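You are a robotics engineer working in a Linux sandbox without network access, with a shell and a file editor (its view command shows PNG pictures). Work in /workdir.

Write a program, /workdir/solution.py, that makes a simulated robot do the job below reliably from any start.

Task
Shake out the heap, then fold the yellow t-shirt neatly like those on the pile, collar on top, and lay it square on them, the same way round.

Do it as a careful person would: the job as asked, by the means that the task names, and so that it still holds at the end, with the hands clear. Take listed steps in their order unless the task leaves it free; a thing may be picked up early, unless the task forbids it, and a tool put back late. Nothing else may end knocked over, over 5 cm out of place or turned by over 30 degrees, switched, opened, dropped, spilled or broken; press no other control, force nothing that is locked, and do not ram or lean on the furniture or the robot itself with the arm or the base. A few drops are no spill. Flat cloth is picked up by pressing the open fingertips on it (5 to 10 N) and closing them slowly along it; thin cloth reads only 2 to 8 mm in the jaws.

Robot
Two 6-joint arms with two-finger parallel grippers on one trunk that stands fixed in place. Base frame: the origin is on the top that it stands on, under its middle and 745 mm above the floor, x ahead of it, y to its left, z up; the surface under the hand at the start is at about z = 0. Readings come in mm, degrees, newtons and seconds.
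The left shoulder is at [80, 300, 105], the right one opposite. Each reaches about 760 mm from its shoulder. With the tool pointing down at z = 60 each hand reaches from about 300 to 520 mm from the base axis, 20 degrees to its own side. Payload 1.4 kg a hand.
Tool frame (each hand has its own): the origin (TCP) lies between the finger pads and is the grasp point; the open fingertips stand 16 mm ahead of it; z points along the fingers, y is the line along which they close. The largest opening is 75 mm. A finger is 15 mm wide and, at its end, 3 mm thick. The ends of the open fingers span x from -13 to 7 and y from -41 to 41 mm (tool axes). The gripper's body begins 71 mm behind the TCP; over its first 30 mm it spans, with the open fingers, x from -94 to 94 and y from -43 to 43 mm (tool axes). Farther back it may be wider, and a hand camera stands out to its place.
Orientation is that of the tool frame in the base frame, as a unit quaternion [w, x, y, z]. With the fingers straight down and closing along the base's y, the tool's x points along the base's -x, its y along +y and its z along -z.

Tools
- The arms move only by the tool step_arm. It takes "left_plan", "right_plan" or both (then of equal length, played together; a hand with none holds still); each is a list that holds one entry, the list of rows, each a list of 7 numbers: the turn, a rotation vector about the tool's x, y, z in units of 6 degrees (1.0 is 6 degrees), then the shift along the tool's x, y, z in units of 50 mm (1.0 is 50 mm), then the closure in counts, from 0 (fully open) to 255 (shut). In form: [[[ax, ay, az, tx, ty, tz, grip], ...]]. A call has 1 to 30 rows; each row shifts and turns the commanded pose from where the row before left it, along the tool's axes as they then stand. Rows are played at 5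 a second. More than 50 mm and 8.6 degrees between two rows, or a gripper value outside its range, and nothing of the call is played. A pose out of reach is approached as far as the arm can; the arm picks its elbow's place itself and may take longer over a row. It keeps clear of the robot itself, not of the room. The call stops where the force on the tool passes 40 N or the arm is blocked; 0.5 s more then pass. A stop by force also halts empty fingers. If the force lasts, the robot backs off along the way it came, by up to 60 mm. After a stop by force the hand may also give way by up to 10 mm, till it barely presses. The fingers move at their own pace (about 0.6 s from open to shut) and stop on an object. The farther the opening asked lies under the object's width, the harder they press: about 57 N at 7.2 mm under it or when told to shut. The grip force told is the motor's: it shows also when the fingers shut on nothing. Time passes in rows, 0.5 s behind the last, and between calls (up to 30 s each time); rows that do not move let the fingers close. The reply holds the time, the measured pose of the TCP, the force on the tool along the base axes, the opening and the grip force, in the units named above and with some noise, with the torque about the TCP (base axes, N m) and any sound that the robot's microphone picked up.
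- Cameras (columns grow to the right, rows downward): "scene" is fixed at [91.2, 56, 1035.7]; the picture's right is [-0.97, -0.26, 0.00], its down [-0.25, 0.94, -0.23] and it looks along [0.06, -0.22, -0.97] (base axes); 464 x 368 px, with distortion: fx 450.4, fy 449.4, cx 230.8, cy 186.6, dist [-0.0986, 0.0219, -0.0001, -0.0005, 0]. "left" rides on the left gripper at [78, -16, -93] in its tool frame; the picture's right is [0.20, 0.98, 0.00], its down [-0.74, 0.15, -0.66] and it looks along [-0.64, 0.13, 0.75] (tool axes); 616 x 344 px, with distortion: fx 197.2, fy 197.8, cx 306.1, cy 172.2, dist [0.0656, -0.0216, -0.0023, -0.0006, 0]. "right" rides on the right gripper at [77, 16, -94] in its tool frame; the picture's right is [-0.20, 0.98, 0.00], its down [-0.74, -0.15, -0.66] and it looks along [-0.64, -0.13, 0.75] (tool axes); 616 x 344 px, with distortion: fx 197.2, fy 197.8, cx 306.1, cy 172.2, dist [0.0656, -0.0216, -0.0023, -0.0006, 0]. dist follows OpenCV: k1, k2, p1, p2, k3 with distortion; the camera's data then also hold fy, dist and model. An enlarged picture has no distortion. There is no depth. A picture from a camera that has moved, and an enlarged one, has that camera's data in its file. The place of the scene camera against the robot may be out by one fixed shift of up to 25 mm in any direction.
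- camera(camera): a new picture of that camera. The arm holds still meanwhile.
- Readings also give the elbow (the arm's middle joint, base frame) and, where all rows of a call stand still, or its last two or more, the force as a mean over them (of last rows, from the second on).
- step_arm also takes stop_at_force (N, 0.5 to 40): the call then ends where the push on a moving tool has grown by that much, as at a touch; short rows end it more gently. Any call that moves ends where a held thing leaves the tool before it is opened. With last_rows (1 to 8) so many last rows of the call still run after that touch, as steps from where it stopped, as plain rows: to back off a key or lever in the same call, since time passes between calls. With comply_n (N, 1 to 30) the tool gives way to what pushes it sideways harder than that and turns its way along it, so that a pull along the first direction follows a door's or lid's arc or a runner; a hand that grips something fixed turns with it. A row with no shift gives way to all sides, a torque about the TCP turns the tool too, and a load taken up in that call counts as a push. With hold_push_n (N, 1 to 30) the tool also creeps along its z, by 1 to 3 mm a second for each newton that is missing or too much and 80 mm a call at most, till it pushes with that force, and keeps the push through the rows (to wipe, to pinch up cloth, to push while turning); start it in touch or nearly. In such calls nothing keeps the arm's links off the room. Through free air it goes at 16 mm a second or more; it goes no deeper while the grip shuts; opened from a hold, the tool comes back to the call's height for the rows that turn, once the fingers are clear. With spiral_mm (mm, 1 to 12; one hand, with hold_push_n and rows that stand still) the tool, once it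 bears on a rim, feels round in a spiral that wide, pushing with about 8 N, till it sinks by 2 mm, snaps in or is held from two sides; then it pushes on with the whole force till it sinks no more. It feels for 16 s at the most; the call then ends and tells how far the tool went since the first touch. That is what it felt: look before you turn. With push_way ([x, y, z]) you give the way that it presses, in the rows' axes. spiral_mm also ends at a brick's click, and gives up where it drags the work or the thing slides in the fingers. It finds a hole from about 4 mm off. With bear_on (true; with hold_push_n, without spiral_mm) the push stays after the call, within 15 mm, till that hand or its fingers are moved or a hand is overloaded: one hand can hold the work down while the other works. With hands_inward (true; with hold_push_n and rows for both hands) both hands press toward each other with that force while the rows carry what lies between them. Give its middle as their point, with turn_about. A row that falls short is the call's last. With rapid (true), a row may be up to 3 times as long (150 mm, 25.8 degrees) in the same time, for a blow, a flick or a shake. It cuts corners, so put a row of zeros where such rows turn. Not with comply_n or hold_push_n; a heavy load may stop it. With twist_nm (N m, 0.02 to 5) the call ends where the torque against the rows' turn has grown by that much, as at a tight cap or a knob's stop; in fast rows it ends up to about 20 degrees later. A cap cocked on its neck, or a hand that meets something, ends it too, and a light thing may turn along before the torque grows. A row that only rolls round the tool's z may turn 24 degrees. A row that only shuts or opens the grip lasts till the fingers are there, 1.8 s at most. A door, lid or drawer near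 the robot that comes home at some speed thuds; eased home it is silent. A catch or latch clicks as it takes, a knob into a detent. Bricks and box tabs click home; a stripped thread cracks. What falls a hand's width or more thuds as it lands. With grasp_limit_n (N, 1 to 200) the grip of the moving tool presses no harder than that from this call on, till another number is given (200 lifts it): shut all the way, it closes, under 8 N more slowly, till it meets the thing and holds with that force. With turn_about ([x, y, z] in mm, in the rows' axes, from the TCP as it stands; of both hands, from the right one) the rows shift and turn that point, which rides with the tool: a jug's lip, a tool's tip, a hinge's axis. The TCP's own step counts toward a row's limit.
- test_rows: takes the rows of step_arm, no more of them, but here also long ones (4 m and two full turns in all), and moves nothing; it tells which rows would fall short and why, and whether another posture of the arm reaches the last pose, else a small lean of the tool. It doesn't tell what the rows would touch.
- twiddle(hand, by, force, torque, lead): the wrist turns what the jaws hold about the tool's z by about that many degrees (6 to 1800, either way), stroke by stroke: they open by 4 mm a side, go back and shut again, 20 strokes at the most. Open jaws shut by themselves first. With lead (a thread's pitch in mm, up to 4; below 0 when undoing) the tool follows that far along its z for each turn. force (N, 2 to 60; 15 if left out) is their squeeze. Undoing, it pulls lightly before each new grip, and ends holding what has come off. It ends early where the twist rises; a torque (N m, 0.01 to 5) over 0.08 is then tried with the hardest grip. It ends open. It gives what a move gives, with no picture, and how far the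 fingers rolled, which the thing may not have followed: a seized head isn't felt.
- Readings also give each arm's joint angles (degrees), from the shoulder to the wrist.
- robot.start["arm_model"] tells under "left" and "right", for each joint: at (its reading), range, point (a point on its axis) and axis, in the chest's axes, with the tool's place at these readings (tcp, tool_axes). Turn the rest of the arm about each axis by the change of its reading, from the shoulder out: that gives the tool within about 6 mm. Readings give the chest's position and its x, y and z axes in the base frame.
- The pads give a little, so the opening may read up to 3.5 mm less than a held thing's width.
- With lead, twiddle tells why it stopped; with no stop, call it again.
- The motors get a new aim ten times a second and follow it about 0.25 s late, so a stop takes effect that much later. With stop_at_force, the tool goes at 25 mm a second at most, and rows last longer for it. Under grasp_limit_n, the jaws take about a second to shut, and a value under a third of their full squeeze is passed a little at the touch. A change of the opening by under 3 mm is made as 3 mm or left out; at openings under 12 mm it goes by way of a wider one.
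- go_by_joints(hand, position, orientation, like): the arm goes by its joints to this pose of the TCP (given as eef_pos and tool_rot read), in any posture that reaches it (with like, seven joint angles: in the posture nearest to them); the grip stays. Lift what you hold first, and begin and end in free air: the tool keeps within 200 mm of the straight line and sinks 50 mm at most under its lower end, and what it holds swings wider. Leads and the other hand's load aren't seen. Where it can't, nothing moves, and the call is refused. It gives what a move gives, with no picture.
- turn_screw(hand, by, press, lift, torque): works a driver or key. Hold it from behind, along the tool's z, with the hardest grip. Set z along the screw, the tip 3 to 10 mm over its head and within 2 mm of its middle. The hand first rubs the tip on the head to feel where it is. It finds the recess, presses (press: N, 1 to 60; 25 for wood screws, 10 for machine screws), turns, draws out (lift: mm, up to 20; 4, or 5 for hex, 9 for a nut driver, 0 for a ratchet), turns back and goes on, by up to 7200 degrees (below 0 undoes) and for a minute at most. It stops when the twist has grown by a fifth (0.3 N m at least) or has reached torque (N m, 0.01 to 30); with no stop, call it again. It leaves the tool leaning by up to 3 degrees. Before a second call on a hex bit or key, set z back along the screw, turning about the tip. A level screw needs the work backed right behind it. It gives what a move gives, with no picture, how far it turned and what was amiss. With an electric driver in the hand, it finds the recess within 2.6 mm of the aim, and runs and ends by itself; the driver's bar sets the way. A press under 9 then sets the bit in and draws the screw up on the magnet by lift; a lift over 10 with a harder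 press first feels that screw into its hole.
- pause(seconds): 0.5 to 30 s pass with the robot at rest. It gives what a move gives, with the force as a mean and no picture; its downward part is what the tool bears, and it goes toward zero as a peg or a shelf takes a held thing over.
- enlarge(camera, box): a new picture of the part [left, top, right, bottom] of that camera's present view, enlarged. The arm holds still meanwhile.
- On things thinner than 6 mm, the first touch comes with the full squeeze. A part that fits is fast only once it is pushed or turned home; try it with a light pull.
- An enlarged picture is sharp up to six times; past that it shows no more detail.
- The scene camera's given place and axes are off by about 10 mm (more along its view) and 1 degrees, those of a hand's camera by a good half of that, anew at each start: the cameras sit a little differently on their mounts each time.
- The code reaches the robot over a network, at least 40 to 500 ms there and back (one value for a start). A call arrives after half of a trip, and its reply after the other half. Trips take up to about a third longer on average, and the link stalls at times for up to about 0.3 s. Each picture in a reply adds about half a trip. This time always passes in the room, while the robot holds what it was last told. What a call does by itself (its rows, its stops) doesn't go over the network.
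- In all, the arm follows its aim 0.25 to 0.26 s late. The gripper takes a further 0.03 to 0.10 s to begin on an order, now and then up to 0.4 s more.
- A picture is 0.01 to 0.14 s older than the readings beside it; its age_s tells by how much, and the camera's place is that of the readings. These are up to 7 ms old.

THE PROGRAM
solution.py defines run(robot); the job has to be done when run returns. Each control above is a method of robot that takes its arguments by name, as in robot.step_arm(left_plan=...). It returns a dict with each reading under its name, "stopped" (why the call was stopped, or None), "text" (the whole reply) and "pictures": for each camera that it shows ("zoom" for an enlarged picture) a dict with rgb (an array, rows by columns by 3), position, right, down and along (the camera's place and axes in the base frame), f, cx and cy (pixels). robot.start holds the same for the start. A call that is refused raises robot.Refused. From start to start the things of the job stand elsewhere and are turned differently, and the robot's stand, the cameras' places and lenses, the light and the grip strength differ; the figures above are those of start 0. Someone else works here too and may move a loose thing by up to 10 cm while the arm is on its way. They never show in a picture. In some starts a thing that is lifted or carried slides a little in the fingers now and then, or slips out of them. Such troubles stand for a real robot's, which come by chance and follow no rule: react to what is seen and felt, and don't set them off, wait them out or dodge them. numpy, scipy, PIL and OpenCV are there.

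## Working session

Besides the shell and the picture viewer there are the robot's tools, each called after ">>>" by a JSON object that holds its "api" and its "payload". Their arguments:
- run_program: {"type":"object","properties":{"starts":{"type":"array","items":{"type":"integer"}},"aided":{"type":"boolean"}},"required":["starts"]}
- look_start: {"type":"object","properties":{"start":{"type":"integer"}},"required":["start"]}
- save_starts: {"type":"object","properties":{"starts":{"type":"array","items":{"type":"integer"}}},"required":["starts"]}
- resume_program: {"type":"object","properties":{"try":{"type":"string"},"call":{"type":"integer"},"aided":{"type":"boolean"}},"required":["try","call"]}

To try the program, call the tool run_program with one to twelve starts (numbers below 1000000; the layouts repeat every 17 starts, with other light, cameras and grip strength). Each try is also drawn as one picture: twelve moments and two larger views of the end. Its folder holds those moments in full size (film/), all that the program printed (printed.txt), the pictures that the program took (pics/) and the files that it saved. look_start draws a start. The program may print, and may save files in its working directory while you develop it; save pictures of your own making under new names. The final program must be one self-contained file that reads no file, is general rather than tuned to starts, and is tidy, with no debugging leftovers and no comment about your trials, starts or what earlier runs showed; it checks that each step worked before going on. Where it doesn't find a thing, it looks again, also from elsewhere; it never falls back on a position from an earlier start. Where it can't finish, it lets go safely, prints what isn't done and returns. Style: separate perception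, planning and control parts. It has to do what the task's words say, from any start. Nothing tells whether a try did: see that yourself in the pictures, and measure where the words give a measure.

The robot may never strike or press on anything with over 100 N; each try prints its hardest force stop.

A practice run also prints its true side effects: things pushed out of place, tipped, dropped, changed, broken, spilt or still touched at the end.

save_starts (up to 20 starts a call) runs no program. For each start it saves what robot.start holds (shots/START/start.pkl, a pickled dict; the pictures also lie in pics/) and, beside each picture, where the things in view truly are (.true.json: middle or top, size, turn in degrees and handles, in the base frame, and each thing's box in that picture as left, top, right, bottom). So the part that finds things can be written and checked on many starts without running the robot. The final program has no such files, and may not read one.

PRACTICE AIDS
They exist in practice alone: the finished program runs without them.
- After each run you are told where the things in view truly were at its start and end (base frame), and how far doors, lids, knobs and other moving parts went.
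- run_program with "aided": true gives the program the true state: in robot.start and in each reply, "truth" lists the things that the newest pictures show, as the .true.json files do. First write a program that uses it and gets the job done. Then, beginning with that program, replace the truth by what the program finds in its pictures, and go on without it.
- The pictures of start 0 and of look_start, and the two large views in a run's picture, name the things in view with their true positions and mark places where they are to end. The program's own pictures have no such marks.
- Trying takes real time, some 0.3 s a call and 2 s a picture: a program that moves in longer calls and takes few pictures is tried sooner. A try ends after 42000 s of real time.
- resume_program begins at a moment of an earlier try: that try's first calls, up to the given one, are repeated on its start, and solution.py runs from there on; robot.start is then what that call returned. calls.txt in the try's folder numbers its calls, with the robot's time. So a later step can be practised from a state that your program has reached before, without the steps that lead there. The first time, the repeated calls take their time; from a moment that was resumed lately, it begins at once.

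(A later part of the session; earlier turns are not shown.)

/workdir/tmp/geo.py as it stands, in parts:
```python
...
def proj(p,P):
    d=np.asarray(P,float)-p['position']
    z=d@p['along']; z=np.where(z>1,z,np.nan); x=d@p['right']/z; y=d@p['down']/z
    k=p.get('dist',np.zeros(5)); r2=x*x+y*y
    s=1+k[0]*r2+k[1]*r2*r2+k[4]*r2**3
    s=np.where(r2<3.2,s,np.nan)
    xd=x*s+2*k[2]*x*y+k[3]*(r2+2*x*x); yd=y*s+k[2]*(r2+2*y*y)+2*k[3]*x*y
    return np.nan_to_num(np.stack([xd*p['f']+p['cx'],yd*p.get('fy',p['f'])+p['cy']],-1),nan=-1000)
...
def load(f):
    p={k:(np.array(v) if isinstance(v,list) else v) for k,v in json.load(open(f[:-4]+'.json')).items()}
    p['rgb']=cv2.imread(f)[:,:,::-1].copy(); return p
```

```bash
cd /workdir; ls runs/006_start10 runs/006_start10/pics runs/006_start10/film; cat runs/006_start10/log.txt | cut -c1-420; cat tmp/geo.py tmp/mont.py tmp/last.py tmp/fake.py
```

```text
runs/006_start10:
calls.txt
film
film.png
log.txt
pics
printed.txt
recs.pkl
solution.py

runs/006_start10/film:
00_0s.png
01_10s.png
02_10s.png
03_12s.png
04_14s.png
05_14s.png
06_15s.png
07_15s.png
08_22s.png
09_22s.png
10_22s.png
11_26s.png

runs/006_start10/pics:
000_left.json
000_left.png
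000_right.json
000_right.png
000_scene.json
000_scene.png
002_left.json
002_left.png
003_right.json
003_right.png
008_scene.json
008_scene.png
010_scene.json
010_scene.png
011_left.json
011_left.png
013_scene.json
013_scene.png
018_scene.json
018_scene.png
021_zoom.json
021_zoom.png
# AB
# {'left': array([172. ,  96. ,  14. , -55. ,  17.2, -24.6]), 'right': array([257., -62.,  14.,  95.,  -0.,   0.])}
1 step_arm real=7 t=2.1 left_plan=7 right_plan=7 rapid=True | l [171.7, 97.0, 92.6] F=[1, -1, 0] gap=65.1 | r [256.9, -61.7, 93.3] F=[2, 3, 1] gap=65.1
2 camera real=9 t=None camera=left TRUE own=[[170, 49, 2], [199, -38, 2], [230, -65, 1], [188, 114, 1]] neck=[333, 12, 2] open=0.2 top=73.0
3 camera real=11 t=None camera=right TRUE own=[[170, 49, 2], [199, -38, 2], [230, -65, 1], [188, 114, 1]] neck=[333, 12, 2] open=0.2 top=73.0
4 step_arm real=52 t=3.5 left_plan=3 right_plan=3 | l [179.5, 87.0, 28.3] F=[-2, 1, 16] gap=64.8 | r [257.0, -62.2, 18.8] F=[1, 4, 16] gap=64.8
5 step_arm real=399 t=10.3 left_plan=4 right_plan=4 | l [185.1, 84.6, 29.8] F=[1, 3, 12] gap=5.5 | r [249.9, -68.0, 18.3] F=[-2, 1, 12] gap=3.7
6 step_arm real=510 t=12.4 left_plan=7 right_plan=7 rapid=True | l [436.2, 200.5, 288.8] F=[-2, -8, -3] gap=5.5 | r [445.2, -58.0, 283.3] F=[2, 12, 3] gap=3.7
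7 camera real=515 t=None camera=scene TRUE own=[[426, 99, 133], [446, -6, 211], [461, -56, 270], [451, 194, 266]] neck=[464, 82, 128] open=0.15 top=334.0
8 step_arm real=566 t=13.5 left_plan=2 right_plan=2 | l [438.4, 202.6, 288.4] F=[-3, -12, -4] gap=5.5 | r [447.4, -69.8, 278.0] F=[2, 15, 4] gap=3.7
# 335 26.5 62.60000000000002
9 camera real=571 t=None camera=scene TRUE own=[[441, 86, 127], [456, -15, 202], [464, -70, 267], [454, 196, 265]] neck=[479, 82, 121] open=0.15 top=322.0
10 camera real=578 t=None camera=left TRUE own=[[447, 85, 127], [457, -15, 202], [464, -70, 267], [454, 196, 265]] neck=[483, 82, 122] open=0.16 top=322.0
11 step_arm real=666 t=15.4 left_plan=5 right_plan=5 rapid=True | l [440.3, 201.8, 300.2] F=[-2, -8, -3] gap=5.2 | r [445.9, -66.0, 294.6] F=[-1, 6, -1] gap=3.7
12 camera real=672 t=None camera=scene TRUE own=[[475, 78, 142], [456, -16, 219], [462, -66, 284], [457, 196, 278]] neck=[510, 77, 137] open=0.18 top=341.0
13 step_arm real=789 t=18.3 left_plan=12 right_plan=12 rapid=True | l [214.8, 142.8, 67.0] F=[0, -10, -1] gap=5.2 | r [218.1, -109.8, 42.4] F=[2, 11, 1] gap=3.3
14 step_arm real=818 t=19.7 left_plan=2 right_plan=2 | l [214.2, 166.7, 63.0] F=[0, -1, 0] gap=60.3 | r [206.4, -140.1, 53.0] F=[0, 2, 0] gap=60.7
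15 step_arm real=828 t=22.3 left_plan=10 right_plan=10 rapid=True | l [482.0, 316.5, 199.1] F=[-2, 0, -2] gap=60.3 | r [478.8, -301.0, 186.5] F=[-3, 1, 0] gap=60.7
16 camera real=829 t=None camera=scene TRUE own=[[320, 23, 2], [277, -88, 1], [225, -168, 10], [213, 163, 10]] neck=[371, 22, 2] open=0.4 top=58.0
17 pause real=833 t=24.0 seconds=1
18 pause real=837 t=25.6 seconds=1
19 enlarge real=838 t=None camera=scene box=[60, 40, 404, 328] TRUE own=[[320, 23, 2], [277, -88, 1], [225, -168, 10], [213, 163, 10]] neck=[371, 22, 2] open=0.4 top=58.0
import pickle,json,numpy as np,cv2
def proj(p,P):
    d=np.asarray(P,float)-p['position']
    z=d@p['along']; z=np.where(z>1,z,np.nan); x=d@p['right']/z; y=d@p['down']/z
    k=p.get('dist',np.zeros(5)); r2=x*x+y*y
    s=1+k[0]*r2+k[1]*r2*r2+k[4]*r2**3
    s=np.where(r2<3.2,s,np.nan)
    xd=x*s+2*k[2]*x*y+k[3]*(r2+2*x*x); yd=y*s+k[2]*(r2+2*y*y)+2*k[3]*x*y
    return np.nan_to_num(np.stack([xd*p['f']+p['cx'],yd*p.get('fy',p['f'])+p['cy']],-1),nan=-1000)
def top(p,x0,x1,y0,y1,res,z=0):
    xs=np.arange(x1,x0,-res); ys=np.arange(y1,y0,-res)
    X,Y=np.meshgrid(xs,ys,indexing='ij')
    uv=proj(p,np.stack([X,Y,X*0+z],-1)).astype(np.float32)
    return cv2.remap(np.ascontiguousarray(p['rgb'][:,:,::-1]),uv[...,0],uv[...,1],cv2.INTER_CUBIC)
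def ray(p,uv):
    K=np.array([[p['f'],0,p['cx']],[0,p.get('fy',p['f']),p['cy']],[0,0,1]])
    n=cv2.undistortPoints(np.array(uv,float).reshape(-1,1,2),K,np.array(p.get('dist',np.zeros(5)),float)).reshape(-1,2)
    return n[:,:1]*p['right']+n[:,1:]*p['down']+p['along']
def hit(p,uv,z=0):
    r=ray(p,uv); return p['position']+r*((z-p['position'][2])/r[:,2:])
def load(f):
    p={k:(np.array(v) if isinstance(v,list) else v) for k,v in json.load(open(f[:-4]+'.json')).items()}
    p['rgb']=cv2.imread(f)[:,:,::-1].copy(); return p
import cv2,numpy as np,glob,sys,os
run=sorted(glob.glob(f'/workdir/runs/{sys.argv[1]}*'))[-1]
pat=sys.argv[2] if len(sys.argv)>2 else '*'
cols=int(sys.argv[3]) if len(sys.argv)>3 else 3
W=int(sys.argv[4]) if len(sys.argv)>4 else 464
fs=[]
for p in pat.split(','): fs+=glob.glob(f'{run}/pics/{p}.png')
fs=[f for f in sorted(set(fs)) if '/000_' not in f]
H=int(W*0.78); ims=[]
for f in fs:
    im=cv2.imread(f); s=min(W/im.shape[1],H/im.shape[0]); im=cv2.resize(im,None,fx=s,fy=s,interpolation=cv2.INTER_AREA)[:H,:W]
    o=np.zeros((H,W,3),np.uint8); o[:im.shape[0],:im.shape[1]]=im
    cv2.putText(o,os.path.basename(f)[:-4],(3,14),0,0.5,(0,0,255),1); ims.append(o)
while len(ims)%cols: ims.append(ims[0]*0)
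cv2.imwrite('/workdir/tmp/a.png',np.vstack([np.hstack(ims[i:i+cols]) for i in range(0,len(ims),cols)]))
import cv2,numpy as np,glob,sys,os
# last.py RUN pattern index cols W
runs=sorted(glob.glob(f'/workdir/runs/{sys.argv[1]}_*'),key=lambda r:int(r.split('start')[-1].split('_')[0]))
pat=sys.argv[2]; idx=[int(i) for i in sys.argv[3].split(',')]; cols=int(sys.argv[4]); W=int(sys.argv[5]); ims=[]; H=None
for r in runs:
    fs=[f for f in sorted(glob.glob(f'{r}/{pat}')) if '/000_' not in f]
    for i in idx:
        try: f=fs[i]
        except IndexError: continue
        im=cv2.imread(f); H=H or int(W*im.shape[0]/im.shape[1]); im=cv2.resize(im,(W,H),interpolation=cv2.INTER_AREA)
        if f.endswith(('left.png','right.png')): im=im[::-1,::-1].copy()
        cv2.putText(im,r.split('start')[-1]+' '+os.path.basename(f)[:-4],(3,14),0,0.5,(0,0,255),2); ims.append(im)
while len(ims)%cols: ims.append(ims[0]*0)
cv2.imwrite('/workdir/tmp/a.png',np.vstack([np.hstack(ims[i:i+cols]) for i in range(0,len(ims),cols)]))
import sys,os,pickle,json,time,importlib.util,numpy as np
from scipy.spatial.transform import Rotation
class Fake:
    class Refused(Exception): pass
    def __init__(s,n):
        s.start=pickle.load(open(f'/workdir/shots/{n%17}/start.pkl','rb')); s.start['truth']=json.load(open(f'/workdir/shots/{n%17}/pics/000_scene.true.json'))['things']; s.r=dict(s.start); s.r['text']=''
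    def step_arm(s,rapid=False,**kw):
        s.r=dict(s.r); s.r['pictures']={}
        for h in ('left','right'):
            if h+'_plan' not in kw: continue
            p=np.array(s.r[h+'_eef_pos']);R=Rotation.from_quat(s.r[h+'_tool_rot'],scalar_first=True); rows=np.array(kw[h+'_plan'][0]); assert len(rows)<=30
            for w in rows:
                assert np.linalg.norm(w[:3])*6<=8.6*(3 if rapid else 1) and np.linalg.norm(w[3:6])<=(3 if rapid else 1),w
                p=p+R.apply(w[3:6]*50);R=R*Rotation.from_rotvec(w[:3]*6,degrees=True)
            s.r[h+'_eef_pos']=p.tolist();s.r[h+'_tool_rot']=R.as_quat(scalar_first=True).tolist();s.r[h+'_finger_gap']=max(4,round(75*(1-w[6]/255),1))
            s.r[h+'_contact_force']=[0,0,max(0,3*(-(p+R.apply([0,0,16]))[2]))]
        s.r['time_s']=round(s.r['time_s']+0.6+0.2*len(rows),1); return s.r
    def pause(s,seconds): return s.r
    def camera(s,camera): return dict(text='',stopped=None,truth=s.start['truth'],pictures={camera:s.start['pictures'][camera]})
    def enlarge(s,camera,box): return dict(text='',stopped=None,truth=s.start['truth'],pictures={'zoom':s.start['pictures'][camera]})
if __name__=='__main__':
    sp=importlib.util.spec_from_file_location('sol','/workdir/solution.py');m=importlib.util.module_from_spec(sp);sp.loader.exec_module(m)
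    for n in map(int,sys.argv[1:]):
        d=f'/workdir/tmp/f_start{n}';os.makedirs(d,exist_ok=True);os.chdir(d);f=Fake(n);t=time.time()
        so=sys.stdout;sys.stdout=open('out.txt','w');m.run(f);sys.stdout=so
        L=open('log.txt').read(); print(n,'sim',f.r['time_s'],'cpu',round(time.time()-t,1),[l.strip()[:110] for l in L.strip().split('\n') if 'solution.py' in l or 'Error' in l or 'Setback:' in l])
```

```bash
cd /workdir; python tmp/last.py 006 'pics/*zoom.png' -1 4 400; ls tmp; cat shots/10/pics/*scene*.true.json | head -120
```

```text
__pycache__
a.png
b.png
body.pkl
dev_err.py
f_start1
f_start10
f_start13
f_start14
f_start15
f_start16
f_start3
f_start4
f_start5
f_start6
f_start7
f_start8
f_start9
fake.py
geo.py
k.py
last.py
m.py
mont.py
why.py
{"time_s": 0.0, "things": [{"name": "yellow t-shirt", "centre": [233.0, 32.0, 28.0], "corners": [[141.0, 109.0, 13.0], [219.0, -79.0, 11.0], [350.0, -15.0, 8.0], [236.0, 132.0, 38.0]], "top_z": 73.0, "own_corners": [[170.0, 49.0, 2.0], [199.0, -38.0, 2.0], [230.0, -65.0, 1.0], [188.0, 114.0, 1.0]], "lies_open": 0.2, "neck": [333.0, 12.0, 2.0], "box": [140, 200, 233, 307]}, {"name": "folded pink t-shirt", "centre": [96.0, 604.0, 39.0], "size": [189.0, 229.0, 21.0], "yaw": -92.0, "tilt": 0, "foot_top_z": [29.0, 50.0], "box": [360, 74, 456, 171]}, {"name": "folded green t-shirt", "centre": [106.0, 605.0, 18.0], "size": [189.0, 229.0, 21.0], "yaw": -94.0, "tilt": 0, "foot_top_z": [6.0, 30.0], "box": [366, 106, 455, 174]}, {"name": "shirt board", "centre": [101.0, 608.0, 4.0], "size": [220.0, 270.0, 8.0], "yaw": -93.0, "tilt": 0, "foot_top_z": [0.0, 8.0], "box": [346, 69, 466, 192]}]}
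```

View /workdir/tmp/a.png

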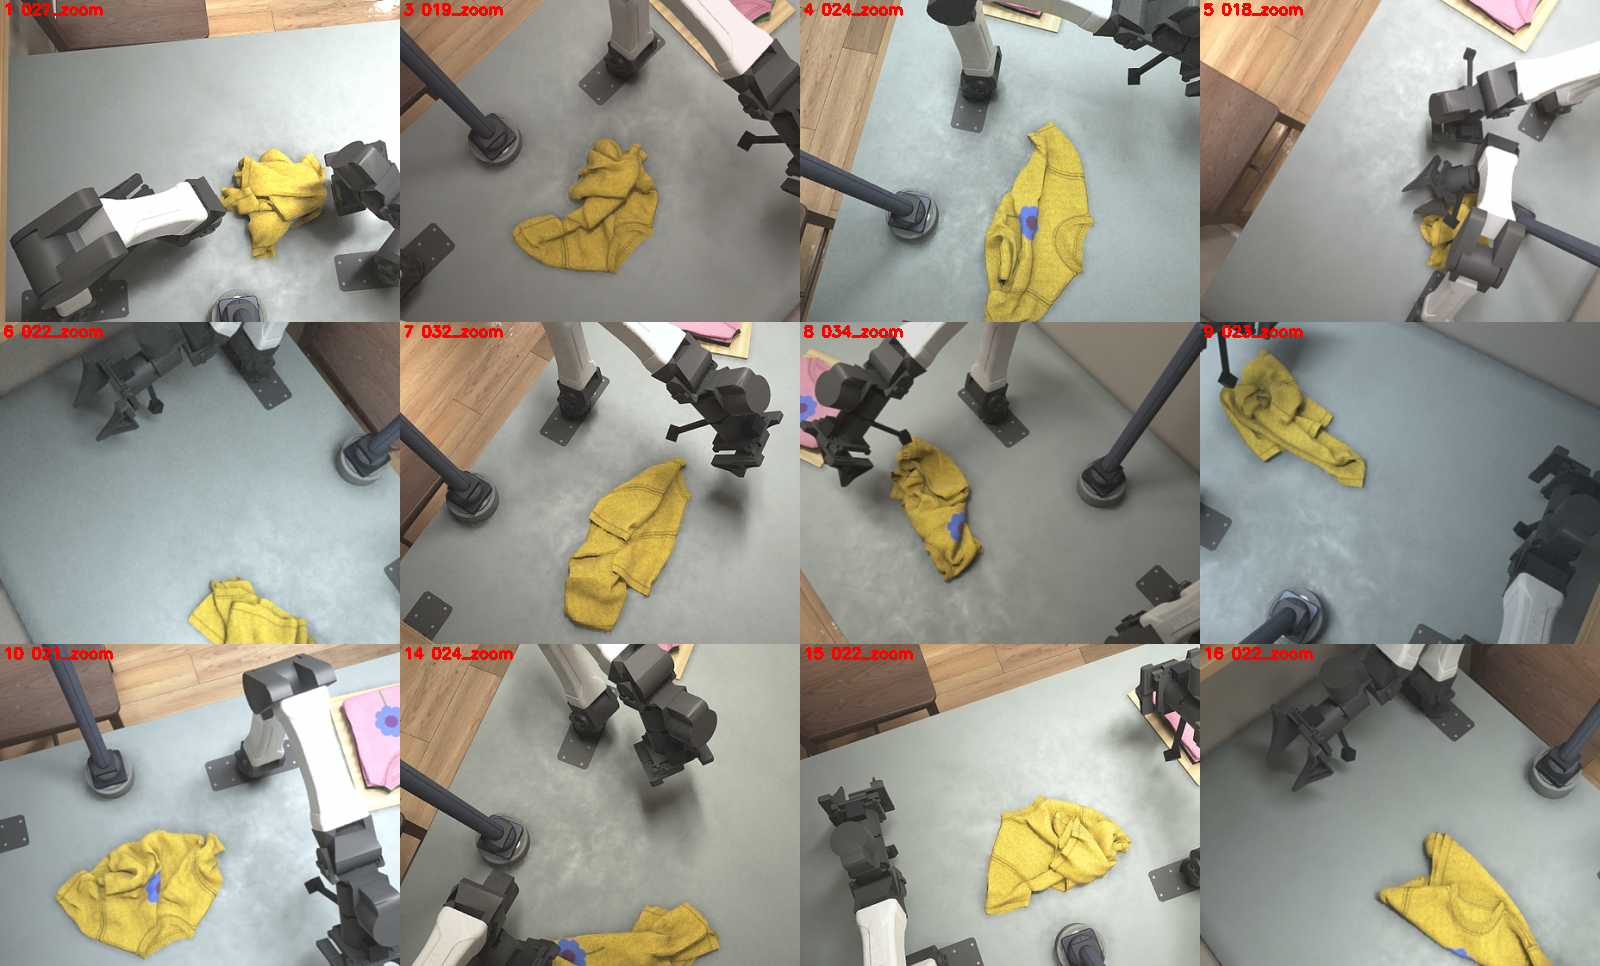

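View /workdir/runs/006_start10/film.png

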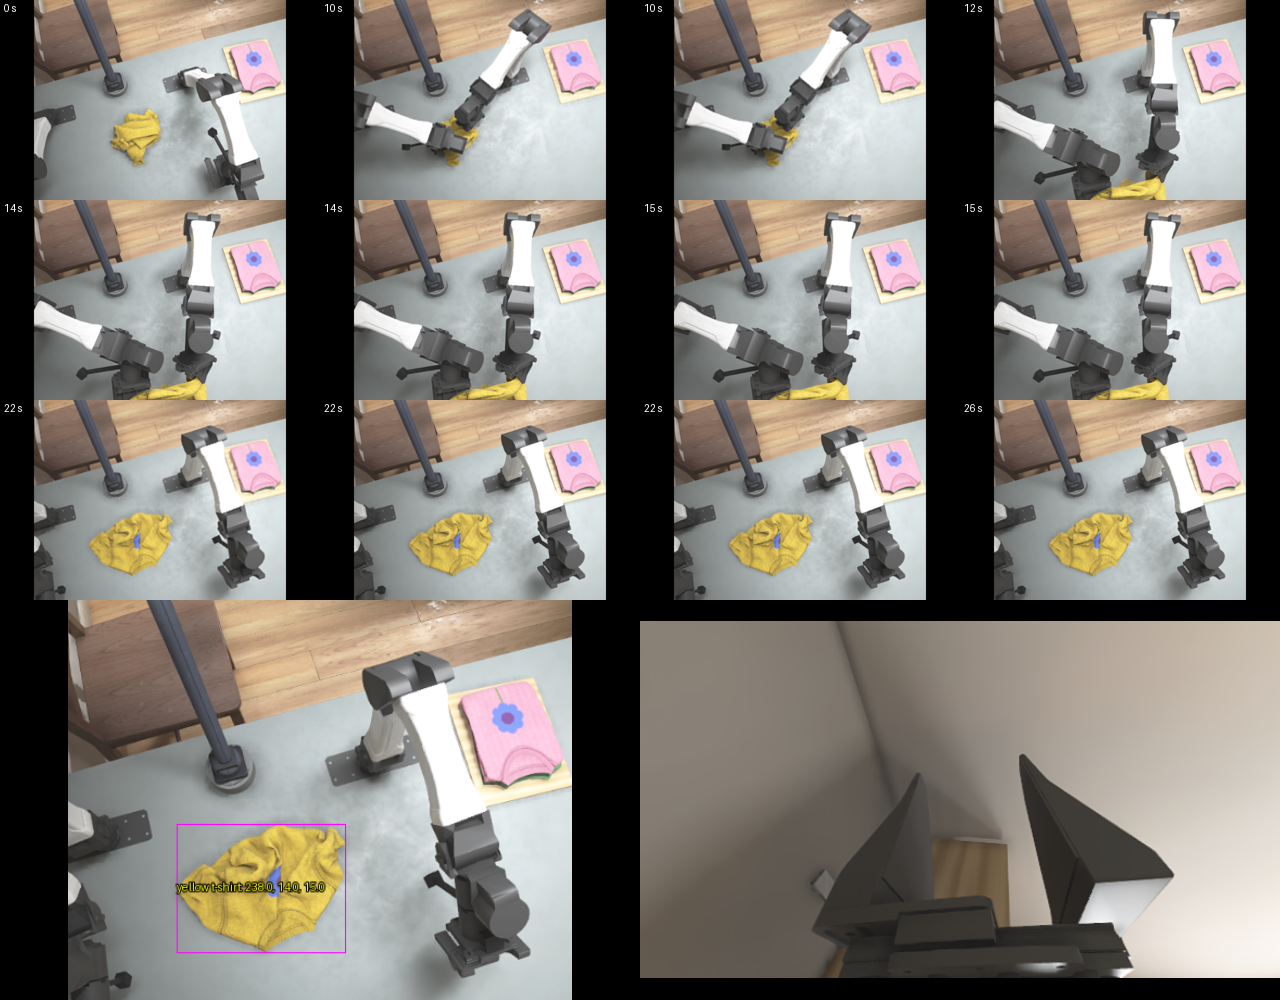

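```bash
cd /workdir; ls runs/009_start10/pics | grep png | tr '\n' ' '; grep '^#' runs/009_start10/log.txt | cut -c1-150
cat > tmp/c1.py <<'E'
import sys,glob; sys.path.insert(0,'/workdir/tmp'); sys.path.insert(0,'/workdir/src')
from geo import *
from scipy.spatial.transform import Rotation
def recs(d):
    f=open(d+'/recs.pkl','rb'); o=[]
    while True:
        try:o.append(pickle.load(f))
        except EOFError: return o
if __name__=='__main__':
    d='/workdir/runs/009_start'+sys.argv[1]; R=recs(d); ims=[]; last=None
    for n,name,kw,r in R:
        if name=='step_arm': last=r; h='left' if 'left_plan' in kw else 'right'; touch='stop_at_force' in kw
        if name=='enlarge' and touch:
            p=load(glob.glob(f'{d}/pics/*_zoom.png') and sorted(glob.glob(f'{d}/pics/*_zoom.png'))[4+len(ims)])
            im=p['rgb'][:,:,::-1].copy(); T=Rotation.from_quat(last[h+'_tool_rot'],scalar_first=True); g=last[h+'_finger_gap']/2
            for s in (-1,1):
                u=proj(p,np.array(last[h+'_eef_pos'])+T.apply([-3,s*(g+1.5),16])); cv2.circle(im,tuple(int(x) for x in u),3,(0,0,255),-1)
            ims.append(im)
    ims=ims[:12]
    while len(ims)%4: ims.append(ims[0]*0)
    cv2.imwrite('/workdir/tmp/a.png',cv2.resize(np.vstack([np.hstack(ims[i:i+4]) for i in range(0,len(ims),4)]),None,fx=.8,fy=.8,interpolation=cv2.INTER_AREA))
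E
python tmp/c1.py 10
```

```text
000_left.png 000_right.png 000_scene.png 002_scene.png 003_zoom.png 004_zoom.png 005_zoom.png 006_zoom.png 009_zoom.png 010_right.png 015_zoom.png 016_right.png 021_zoom.png 022_right.png 027_zoom.png 028_right.png 033_zoom.png 034_right.png 039_zoom.png 040_right.png 044_zoom.png 046_right.png 052_zoom.png 053_left.png 057_zoom.png 058_left.png 063_zoom.png 064_left.png 069_zoom.png 070_left.png 075_zoom.png 076_left.png 080_zoom.png 081_left.png 086_zoom.png 087_left.png 093_left.png 095_left.png 097_left.png 100_left.png 102_left.png 105_left.png 107_left.png # touch right [ 460.  -170.    12.3   18.    38.    12.4] [ 459.2 -170.3   15.6   18.2   37.9   12.4]
# touch right [ 460.  -170.    15.5   18.    14.3    4.6] [ 460.4 -169.6   16.8   17.5   14.6    4.3]
# touch right [ 460.  -170.    13.1   78.     7.3   34.2] [ 460.8 -170.2   17.4   78.4    6.6   34.8]
# touch right [ 460.  -170.    13.1  -42.    26.   -23.4] [ 460.3 -170.5   15.6  -41.9   26.3  -24.2]
# touch right [480.   60.   12.3  40.6  30.4  26. ] [480.   60.5  18.2  40.   30.3  26.2]
# touch right [ 330.  -250.    12.3   10.5   39.3    7.3] [ 330.4 -250.9   16.    10.9   39.6    7.4]
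# touch right [ 330.  -250.    13.1   70.5   11.7   33. ] [ 329.9 -249.6   17.4   70.2   11.5   33.3]
# touch left [460.  170.   12.3 -18.   38.  -12.4] [460.2 171.3  27.6 -17.6  38.3 -12.1]
# touch left [460.  170.   15.5 -18.   14.3  -4.6] [458.7 169.   21.5 -18.1  14.   -4.8]
# touch left [460.  170.   13.1  42.   26.   23.4] [459.5 170.8  25.4  41.6  26.2  23.1]
# touch left [460.  170.   13.1 -78.    7.3 -34.2] [460.5 169.6  20.8 -77.4   7.1 -34.3]
# touch left [480.  -60.   12.3 -40.6  30.4 -26. ] [479.5 -60.6  31.  -41.2  30.7 -26.3]
# touch left [330.  250.   12.3 -10.5  39.3  -7.3] [327.6 249.9  28.1  -9.9  39.1  -6.1]
# touch left [330.  250.   13.1 -70.5  11.7 -33. ] [329.6 249.1  20.4 -70.8  11.5 -33.4]
```

View /workdir/tmp/a.png

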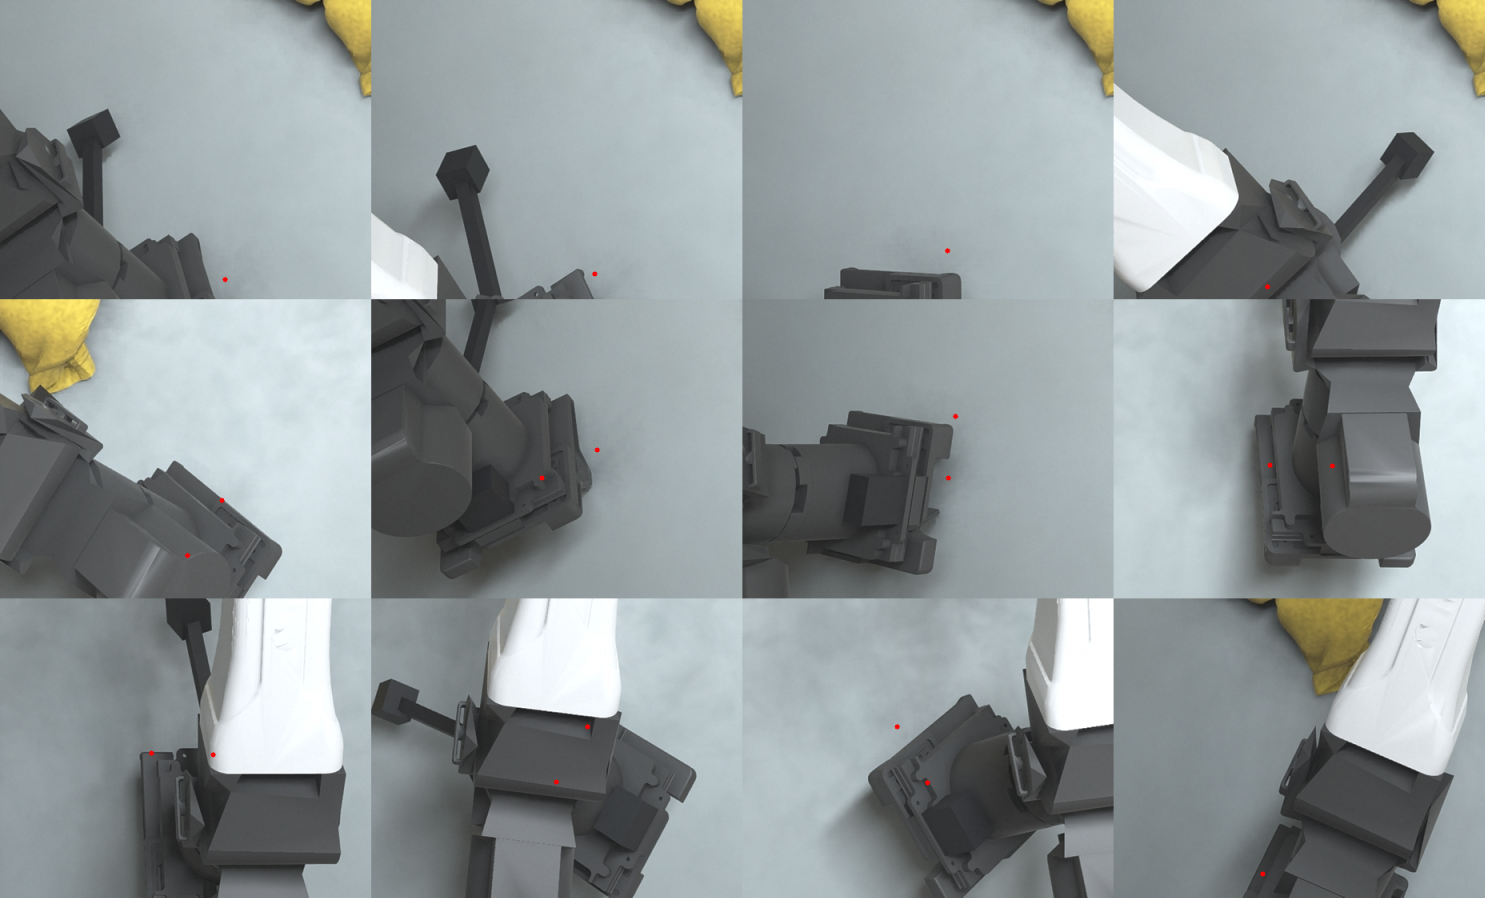

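```bash
cd /workdir; cat > tmp/c2.py <<'E'
from c1 import *
ims=[]
for d,fs in (('009_start10',['010_right','034_right','076_left','093_left','097_left','107_left']),('006_start10',['002_left','003_right','011_left'])):
    for f in fs:
        ims.append(cv2.imread(f'/workdir/runs/{d}/pics/{f}.png'))
cv2.imwrite('/workdir/tmp/a.png',np.vstack([np.hstack(ims[i:i+3]) for i in range(0,len(ims),3)]))
E
cd tmp; python c2.py
```

```text
(no output)
```

View /workdir/tmp/a.png

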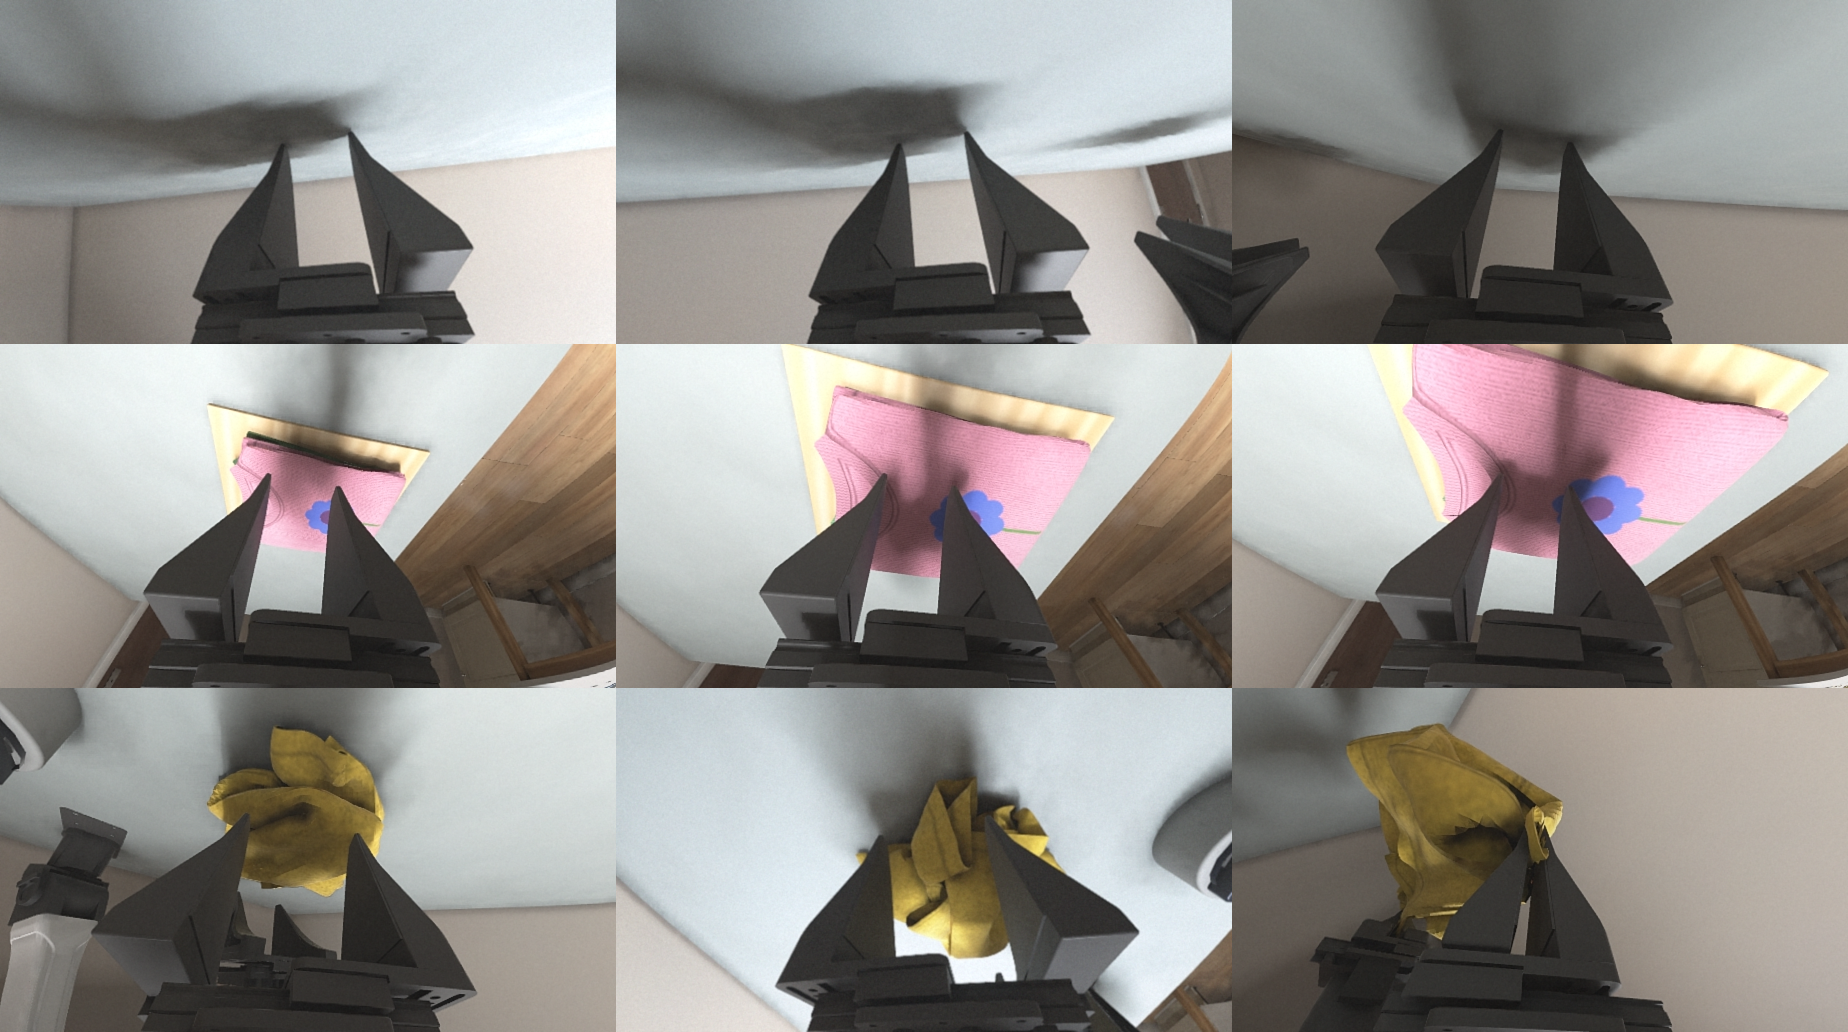

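```bash
cd /workdir/tmp; python - <<'E'
import pickle,json
s=pickle.load(open('/workdir/shots/10/start.pkl','rb'))
print(s.keys()); print(json.dumps(s['arm_model']['left'])); print({k:v for k,v in s['pictures']['left'].items() if k!='rgb'})
from c1 import *
for n in (10,3,15,5,8,13):
    print(n,[ (l.split()[2][0], round(float(l.split('] [')[1].split()[2])-float(l.split('[')[1].split()[2]),1)) for l in open(f'/workdir/runs/009_start{n}/log.txt') if l.startswith('# touch')])
E
```

```text
dict_keys(['stopped', 'text', 'time_s', 'left_eef_pos', 'left_tool_rot', 'left_contact_force', 'left_ft_torque', 'left_finger_gap', 'left_grip_force', 'left_joint angles', 'left_elbow', 'right_eef_pos', 'right_tool_rot', 'right_contact_force', 'right_ft_torque', 'right_finger_gap', 'right_grip_force', 'right_joint angles', 'right_elbow', 'chest position', 'chest axes', 'pictures', 'arm_model'])
{"at": [0.25, 24.53, 0.0, 77.05, 77.99, 89.62, 0.38], "range": [[-148.0, 173.0], [-88.0, 118.0], [0.0, 0.0], [2.0, 175.0], [-88.0, 88.0], [2.0, 178.0], [-118.0, 118.0]], "point": [[60.0, 300.0, -40.9], [80.0, 299.9, 0.0], [80.0, 299.9, 0.0], [189.6, 299.4, 240.2], [441.7, 298.3, 249.8], [481.7, 298.2, 176.1], [442.5, 298.1, 140.5]], "axis": [[0.0, 0.0, -1.0], [0.0044, 1.0, 0.0], [0.0, 0.0, 0.0], [0.0044, 1.0, 0.0], [0.0044, 1.0, 0.0], [1.0, -0.0044, 0.0075], [-0.0074, 0.0067, 1.0]], "slides": [false, false, false, false, false, false, false], "tcp": [399.5, 297.1, 9.2], "tool_axes": [[-1.0, -0.0023, -0.0074], [-0.0023, 1.0, -0.0067], [0.0074, -0.0067, -1.0]]}
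{'position': array([321.1, 281.6, 207.4]), 'right': array([-0.2046,  0.9788, -0.0071]), 'down': array([0.7325, 0.1579, 0.6622]), 'along': array([ 0.6493,  0.1303, -0.7493]), 'f': 197.2, 'cx': 306.1, 'cy': 172.2, 'fy': 197.8, 'dist': array([ 0.0656, -0.0216, -0.0023, -0.0006,  0.    ]), 'model': 'radial', 'age_s': 0.031}
10 [('r', 3.3), ('r', 1.3), ('r', 4.3), ('r', 2.5), ('r', 5.9), ('r', 3.7), ('r', 4.3), ('l', 15.3), ('l', 6.0), ('l', 12.3), ('l', 7.7), ('l', 18.7), ('l', 15.8), ('l', 7.3)]
3 [('r', 2.5), ('r', 0.9), ('r', 3.5), ('r', 2.6), ('r', 5.2), ('r', 2.6), ('r', 3.4), ('l', 0.3), ('l', 0.0), ('l', 1.7), ('l', 3.1), ('l', 2.1), ('l', 0.9), ('l', 3.3)]
15 [('l', 8.5), ('l', 3.5), ('l', 7.0), ('l', 5.9), ('l', 11.0), ('r', 2.4), ('r', 1.4), ('r', 5.4), ('r', -0.6), ('r', 4.5), ('r', 2.0), ('r', 5.6)]
5 [('l', 7.7), ('l', 2.9), ('l', 7.0), ('l', 4.8), ('l', 11.3), ('l', 8.1), ('l', 4.2), ('r', 7.4), ('r', 2.7), ('r', 5.5), ('r', 6.1), ('r', 11.2), ('r', 7.5), ('r', 4.5)]
8 [('l', 0.1), ('l', 0.6), ('l', 0.3), ('l', 3.6), ('l', 3.2), ('l', 0.2), ('l', 3.3), ('r', 3.1), ('r', 1.4), ('r', 2.8), ('r', 3.9), ('r', 6.5), ('r', 2.7), ('r', 2.2)]
13 [('l', 12.2), ('l', 5.0), ('l', 8.0), ('l', 8.4), ('l', 17.0), ('l', 12.2), ('l', 8.2), ('r', -1.4), ('r', -0.1), ('r', 3.1), ('r', -1.0), ('r', 1.0), ('r', -1.9), ('r', 3.0)]
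```

```bash
cd /workdir/tmp; cat > c3.py <<'E'
from c1 import *
from scipy.optimize import least_squares
from scipy import ndimage
np.set_printoptions(precision=1,suppress=True,linewidth=200)
def fk(m,q):
    T=np.eye(4)
    for a,p,ax,qq in zip(m['at'],m['point'],m['axis'],q):
        if not np.any(ax): continue
        R=Rotation.from_rotvec(np.array(ax)*(qq-a),degrees=True).as_matrix(); M=np.eye(4); M[:3,:3]=R; M[:3,3]=p-R@p; T=T@M
    E=np.eye(4); E[:3,:3]=np.array(m['tool_axes']).T; E[:3,3]=m['tcp']; T=T@E; T[2,3]+=105; return T
def moved(p,R,t):
    q=dict(p); q['position']=R@p['position']+t
    for k in ('right','down','along'): q[k]=R@p[k]
    return q
out={};ims=[]
for n in (10,3,15,5,8,13):
    d=f'/workdir/runs/009_start{n}'; R=recs(d); files={h:[f for f in sorted(glob.glob(f'{d}/pics/*_{h}.png')) if '/000_' not in f] for h in ('left','right')}
    B=None
    for _,name,kw,r in R:
        for t in r.get('truth') or []:
            if 'board' in t['name']: B=t
    c=np.array(B['centre']); Rb=Rotation.from_euler('z',B['yaw'],degrees=True)
    s=np.linspace(-.96,.96,30); pts=[];nrm=[]
    for sg in (-1,1):
        pts+=[[110*sg,135*u,4] for u in s]+[[110*u,135*sg,4] for u in s]; nrm+=[[sg,0,0]]*30+[[0,sg,0]]*30
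    pts=Rb.apply(pts)+c; nrm=Rb.apply(nrm); out[n]=[]
    for _,name,kw,r in R:
        if name=='step_arm':
            last=r; touch='stop_at_force' in kw
            if touch: out[n].append(('touch','left' if 'left_plan' in kw else 'right',r))
        if name=='camera' and kw['camera']!='scene':
            h=kw['camera']; f=files[h].pop(0)
            if touch: continue
            p=load(f); im=cv2.GaussianBlur(p['rgb'].astype(np.float32),(0,0),.7); tcp=np.array(last[h+'_eef_pos'])
            ye=(im[...,0]-im[...,2])/(im.sum(-1)+30)*3; lum=im.mean(-1)
            x=np.zeros(6)
            def cam(x): Rr=Rotation.from_rotvec(x[:3],degrees=True).as_matrix(); return moved(p,Rr,tcp-Rr@tcp+x[3:])
            P=pts.copy(); near=((p['position']-pts)*nrm).sum(1)>0; P[near,2]=0
            for w in (28,20,12,6,4):
                ts=np.linspace(-w,w,41); uv=proj(cam(x),P[:,None]+ts[:,None]*nrm[:,None]).astype(np.float32)
                def S(a): return cv2.remap(a,uv[...,0],uv[...,1],cv2.INTER_LINEAR,borderValue=np.nan)
                v=S(ye); L=S(lum); gb=S((im[...,1]-im[...,2])/(lum+10))
                g=np.nan_to_num(v[:,:-4]-v[:,4:]); g[(L[:,:-4]<110)|(L[:,4:]<100)|(gb[:,:-4]<0.05)|(v[:,4:]>0.2)]=0; k=g.argmax(1); ok=g.max(1)>(0.08 if w>6 else 0.03)
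                tg=uv[np.arange(len(P)),k+2][ok]
                if ok.sum()<15: break
                def res(x): return np.r_[((hit(cam(x),tg,P[ok,2:])-P[ok])*nrm[ok]).sum(1),x[:3]/20,x[3:]/60]
                o=least_squares(res,x,loss='cauchy',f_scale=w/6); x=o.x
            sd=np.sqrt(np.diag(np.linalg.inv(o.jac.T@o.jac)))
            print(n,h,np.array(last[h+'_joint angles']),'rot',x[:3],'tcp',x[3:],ok.sum(),round(np.median(abs(o.fun)),2),sd)
            out[n].append(('pic',h,last,x,o.jac.T@o.jac))
            v=p['rgb'][:,:,::-1].copy()
            for u in proj(cam(x),P): cv2.circle(v,tuple(int(a) for a in u),1,(0,0,255),-1)
            ims.append(cv2.resize(v,None,fx=.4,fy=.4,interpolation=cv2.INTER_AREA))
pickle.dump(out,open('c3.pkl','wb'))
while len(ims)%7: ims.append(ims[0]*0)
cv2.imwrite('/workdir/tmp/a.png',np.vstack([np.hstack(ims[i:i+7]) for i in range(0,len(ims),7)]))
E
python c3.py
```

```text
10 left [-82.5 -16.9   0.  107.8  78.6  90.    0.6] rot [  1.3 -19.3  -7.1] tcp [ -91.5  105.3 -229.4] 0 0.03 [19.8 21.6 12.3 45.1 23.1 36.1]
10 left [-82.5  -4.7   0.  108.   76.8  90.3   0.7] rot [-1.9  1.1  3.9] tcp [  99.    37.8 -153.1] 41 0.09 [ 13.5  14.4   5.8  53.5  37.4 114.3]
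10 left [-82.6   8.4   0.   99.1  72.5  90.3   0.8] rot [15.5  2.2  0.1] tcp [   1.7   32.9 -175.1] 0 0.02 [19.9 19.8 17.4 59.9 23.7 35.6]
10 left [-80.    6.7   0.   96.4  76.8  90.1  73.1] rot [-1.9 -4.   2.3] tcp [  4.7 -18.7 -11.2] 54 0.1 [10.5  1.7  0.2  2.9 28.4 19.1]
10 left [-85.6   6.7   0.   96.5  76.9  90.1 -72.3] rot [-4.6 -2.8  2.3] tcp [ 29.5  -9.  -14.1] 41 0.12 [ 4.7  1.8  0.6  2.9 12.6  9.1]
10 left [-81.6 -20.8   0.  119.9  77.5  91.3   1.4] rot [-7.  -1.8  3.2] tcp [ -6.4  24.1 -46.2] 22 0.28 [ 9.8 14.4  8.8 54.5 57.5 82.4]
10 left [-83.   -0.5   0.  112.5  53.2  90.2   0.3] rot [-14.3 -55.2 -11.5] tcp [ -53.9   -4.4 -135.8] 1 0.01 [ 7.5  1.8 14.2 20.  20.9  2. ]
3 left [-59.9 -37.9   0.  119.2  84.1 109.4  19.1] rot [ 1.  -0.9  1.3] tcp [-4.2  2.9 -1.7] 54 0.13 [1.  1.  0.5 4.8 2.7 0.7]
3 left [-71.6 -17.3   0.  118.9  82.  100.9  10.5] rot [ 0.5 -0.7  0.9] tcp [-7.3  3.3 -3.6] 58 0.11 [1.2 2.  0.7 7.7 2.8 0.5]
3 left [-81.3  -6.7   0.  114.   72.5  90.2   0.5] rot [ 0.1 -0.   1. ] tcp [-7.1  2.2 -4.3] 58 0.12 [0.7 1.3 0.4 4.3 1.1 1. ]
3 left [-77.5  -8.5   0.  111.1  77.1  89.9  73.8] rot [ 1.7 -0.   1.2] tcp [-4.8  1.9 -5.2] 44 0.08 [10.7  1.4  0.4  2.9 30.7 14.6]
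3 left [-84.8  -8.3   0.  110.9  77.1  90.  -72.7] rot [-0.   0.9  1. ] tcp [-6.8  3.7 -3.1] 58 0.09 [1.  0.7 0.2 1.4 2.7 1.1]
3 left [-81.3 -15.7   0.  125.1  55.8  90.   -0.1] rot [-0.8 -0.2  0.8] tcp [-5.5  0.3 -4.6] 27 0.07 [ 3.2 12.9  2.8 45.  60.   5.2]
15 right [-25.4  -4.7   0.   98.2  75.9  89.6  -0.1] rot [-19.6 -22.3   2.9] tcp [  49.   -46.5 -191.4] 3 0.0 [ 4.5  3.  17.4 19.9 31.   1.4]
15 right [-25.3   8.3   0.   94.7  76.7  89.6  -0.2] rot [ 1.  -1.2  2.4] tcp [  -3.7  -12.2 -203.6] 56 0.01 [18.5 16.9  1.8 25.7 25.3 95.1]
15 right [-25.3  21.7   0.   82.1  76.   89.6  -0.3] rot [-2.2 -8.   2.3] tcp [ -45.5    7.6 -175.5] 9 0.02 [18.4 24.5  4.8 32.5 23.9 54. ]
15 right [-27.4  20.1   0.   79.9  79.7  89.8 -72.1] rot [12.7 -6.8  4.9] tcp [   5.5  -32.6 -193.8] 4 0.0 [21.2 19.  18.5 30.3 33.1 35.2]
15 right [-22.6  20.    0.   80.1  79.9  89.8  72. ] rot [-2.1 -0.4  2.4] tcp [-1.1 13.2 -1.1] 74 0.15 [0.6 1.5 0.2 5.2 1.4 2.5]
15 right [-25.1 -28.2   0.  125.9  57.3  90.    0.4] rot [-10.3 -19.2   2.4] tcp [  89.2  -59.2 -136.4] 12 0.0 [20.2 21.4 17.4 18.6 31.6 43.7]
15 right [-25.1  12.5   0.   98.2  54.   89.9   0. ] rot [-1.8  3.1  1.8] tcp [-11.3   7.7  -2. ] 32 0.07 [ 7.5 14.8  1.3 20.7 13.3 28.8]
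5 right [-36.8 -15.3   0.  106.6  78.6  89.6   0.5] rot [-2.4 -0.3 -1.8] tcp [  7.5  14.9 -19.3] 59 0.12 [13.   3.5  0.6 11.7 21.2 55. ]
5 right [-36.9  -3.    0.  106.9  76.   89.6   0.3] rot [ 1.1 -1.3 -2. ] tcp [ 4.5  6.4 -3.8] 67 0.14 [1.9 1.7 0.2 3.9 3.8 4.9]
5 right [-37.1  10.2   0.   97.3  72.7  89.6   0.2] rot [ 2.2 -0.6 -1.9] tcp [ 6.1  4.9 -2.3] 45 0.15 [1.  1.  0.2 2.3 1.9 0.9]
5 right [-40.    8.3   0.   95.3  76.7  89.7 -72.7] rot [ 2.4  0.2 -1.8] tcp [ 2.4  8.5 -5.7] 42 0.11 [ 6.8  1.6  0.5  2.6 18.7 10.4]
5 right [-34.1   7.8   0.   95.6  76.9  89.7  72.7] rot [ 1.1  0.  -1.9] tcp [ 5.1 -0.2 -3.3] 71 0.12 [0.4 3.  0.2 9.7 1.  4.8]
5 right [-28.1 -27.3   0.  123.4  72.7 100.4   8.2] rot [ 1.  -1.7 -1.3] tcp [  4.5   4.7 -14.7] 15 0.08 [13.8  9.7  3.3 25.5 34.2 64.7]
5 right [-36.7  -0.1   0.  112.   53.4  90.2   0.6] rot [ 2.3 -0.8 -1.4] tcp [ 5.4  6.9 -2.8] 35 0.05 [1.5 1.4 0.3 2.9 2.1 1. ]
8 right [-40.    8.    0.   84.9  77.   89.9   0.4] rot [ 1.  -0.2 -2.1] tcp [ 0.9  0.9 -2.1] 59 0.18 [ 2.6  4.9  1.3 16.3  4.2  8.1]
8 right [-40.2  20.6   0.   79.2  80.   89.7   0.2] rot [-0.4 -5.6 -1. ] tcp [-14.8  -0.6 -10.4] 58 0.15 [1.2 2.5 0.7 6.2 1.5 4.2]
8 right [-40.4  35.9   0.   61.2  82.6  89.8   0. ] rot [ 0.8  0.4 -2.4] tcp [ 1.9  0.3 -3.3] 54 0.11 [0.2 1.3 0.3 3.5 0.9 0.4]
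8 right [-40.7  29.7   0.   67.   79.5  94.6 -70.1] rot [52.  28.8  4.5] tcp [   5.6  -47.7 -158.8] 6 0.97 [1.7 1.2 1.7 3.4 4.5 5.1]
8 right [-38.   25.3   0.   72.7  74.   91.4  72.2] rot [ 1.6 -1.3 -2.2] tcp [ 0.9 -0.9 -2. ] 56 0.07 [1.5 0.4 0.2 1.3 3.4 2.2]
8 right [-40.6 -15.5   0.  118.   52.8  90.1   0.2] rot [ 0.1 -1.9 -1.7] tcp [  21.1 -148.  -174.9] 3 0.02 [16.9 14.   9.4 26.6 24.4 40.7]
8 right [-40.5  24.5   0.   81.9  58.3  90.   -0.2] rot [ 1.5 -1.7 -2.1] tcp [-3.9 -4.5 -4.3] 27 0.08 [ 4.7 10.6  3.4 21.9 52.9  7.7]
13 right [-40.7  15.    0.   76.5  78.2  89.7  -0.3] rot [-3.2 -1.3  0.7] tcp [ 3.6 -4.8 -3.7] 39 0.15 [2.4 1.2 0.5 3.5 7.5 2.8]
13 right [-39.3  24.4   0.   73.6  78.5  93.9   1.2] rot [-3.5 -1.5  1. ] tcp [ 4.  -3.6 -6.4] 48 0.17 [10.3  1.3  1.6  3.8 24.8 11.6]
13 right [-40.   36.7   0.   58.9  77.6  92.3   0.8] rot [-7.9  3.8  1.8] tcp [-12.9  27.1 -16.4] 25 0.2 [17.1 10.6  1.1 22.5 37.6 35.2]
13 right [-42.5  33.7   0.   60.3  77.4  90.6 -71.6] rot [-0.9  2.1  1. ] tcp [ 8.3 -2.9 -4.3] 42 0.06 [ 9.9 11.   0.5 22.7 21.7 27.2]
13 right [-38.6  34.    0.   59.8  78.1  90.9  71.9] rot [-2.5 -0.6  0.6] tcp [  1.7 -12.4  -4.2] 62 0.12 [ 5.7  5.9  1.  21.9 17.4  0.5]
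13 right [-40.5  -8.    0.  111.8  51.3  90.3   0.3] rot [0.3 0.2 1.6] tcp [  3.4 -12.8   5.1] 46 0.24 [13.4  8.2  4.2  5.7 32.5 20.6]
13 right [-40.7  33.    0.   69.3  62.4  89.9  -0.1] rot [0. 0. 0.] tcp [0. 0. 0.] 6 0.24 [13.4  8.2  4.2  5.7 32.5 20.6]
```

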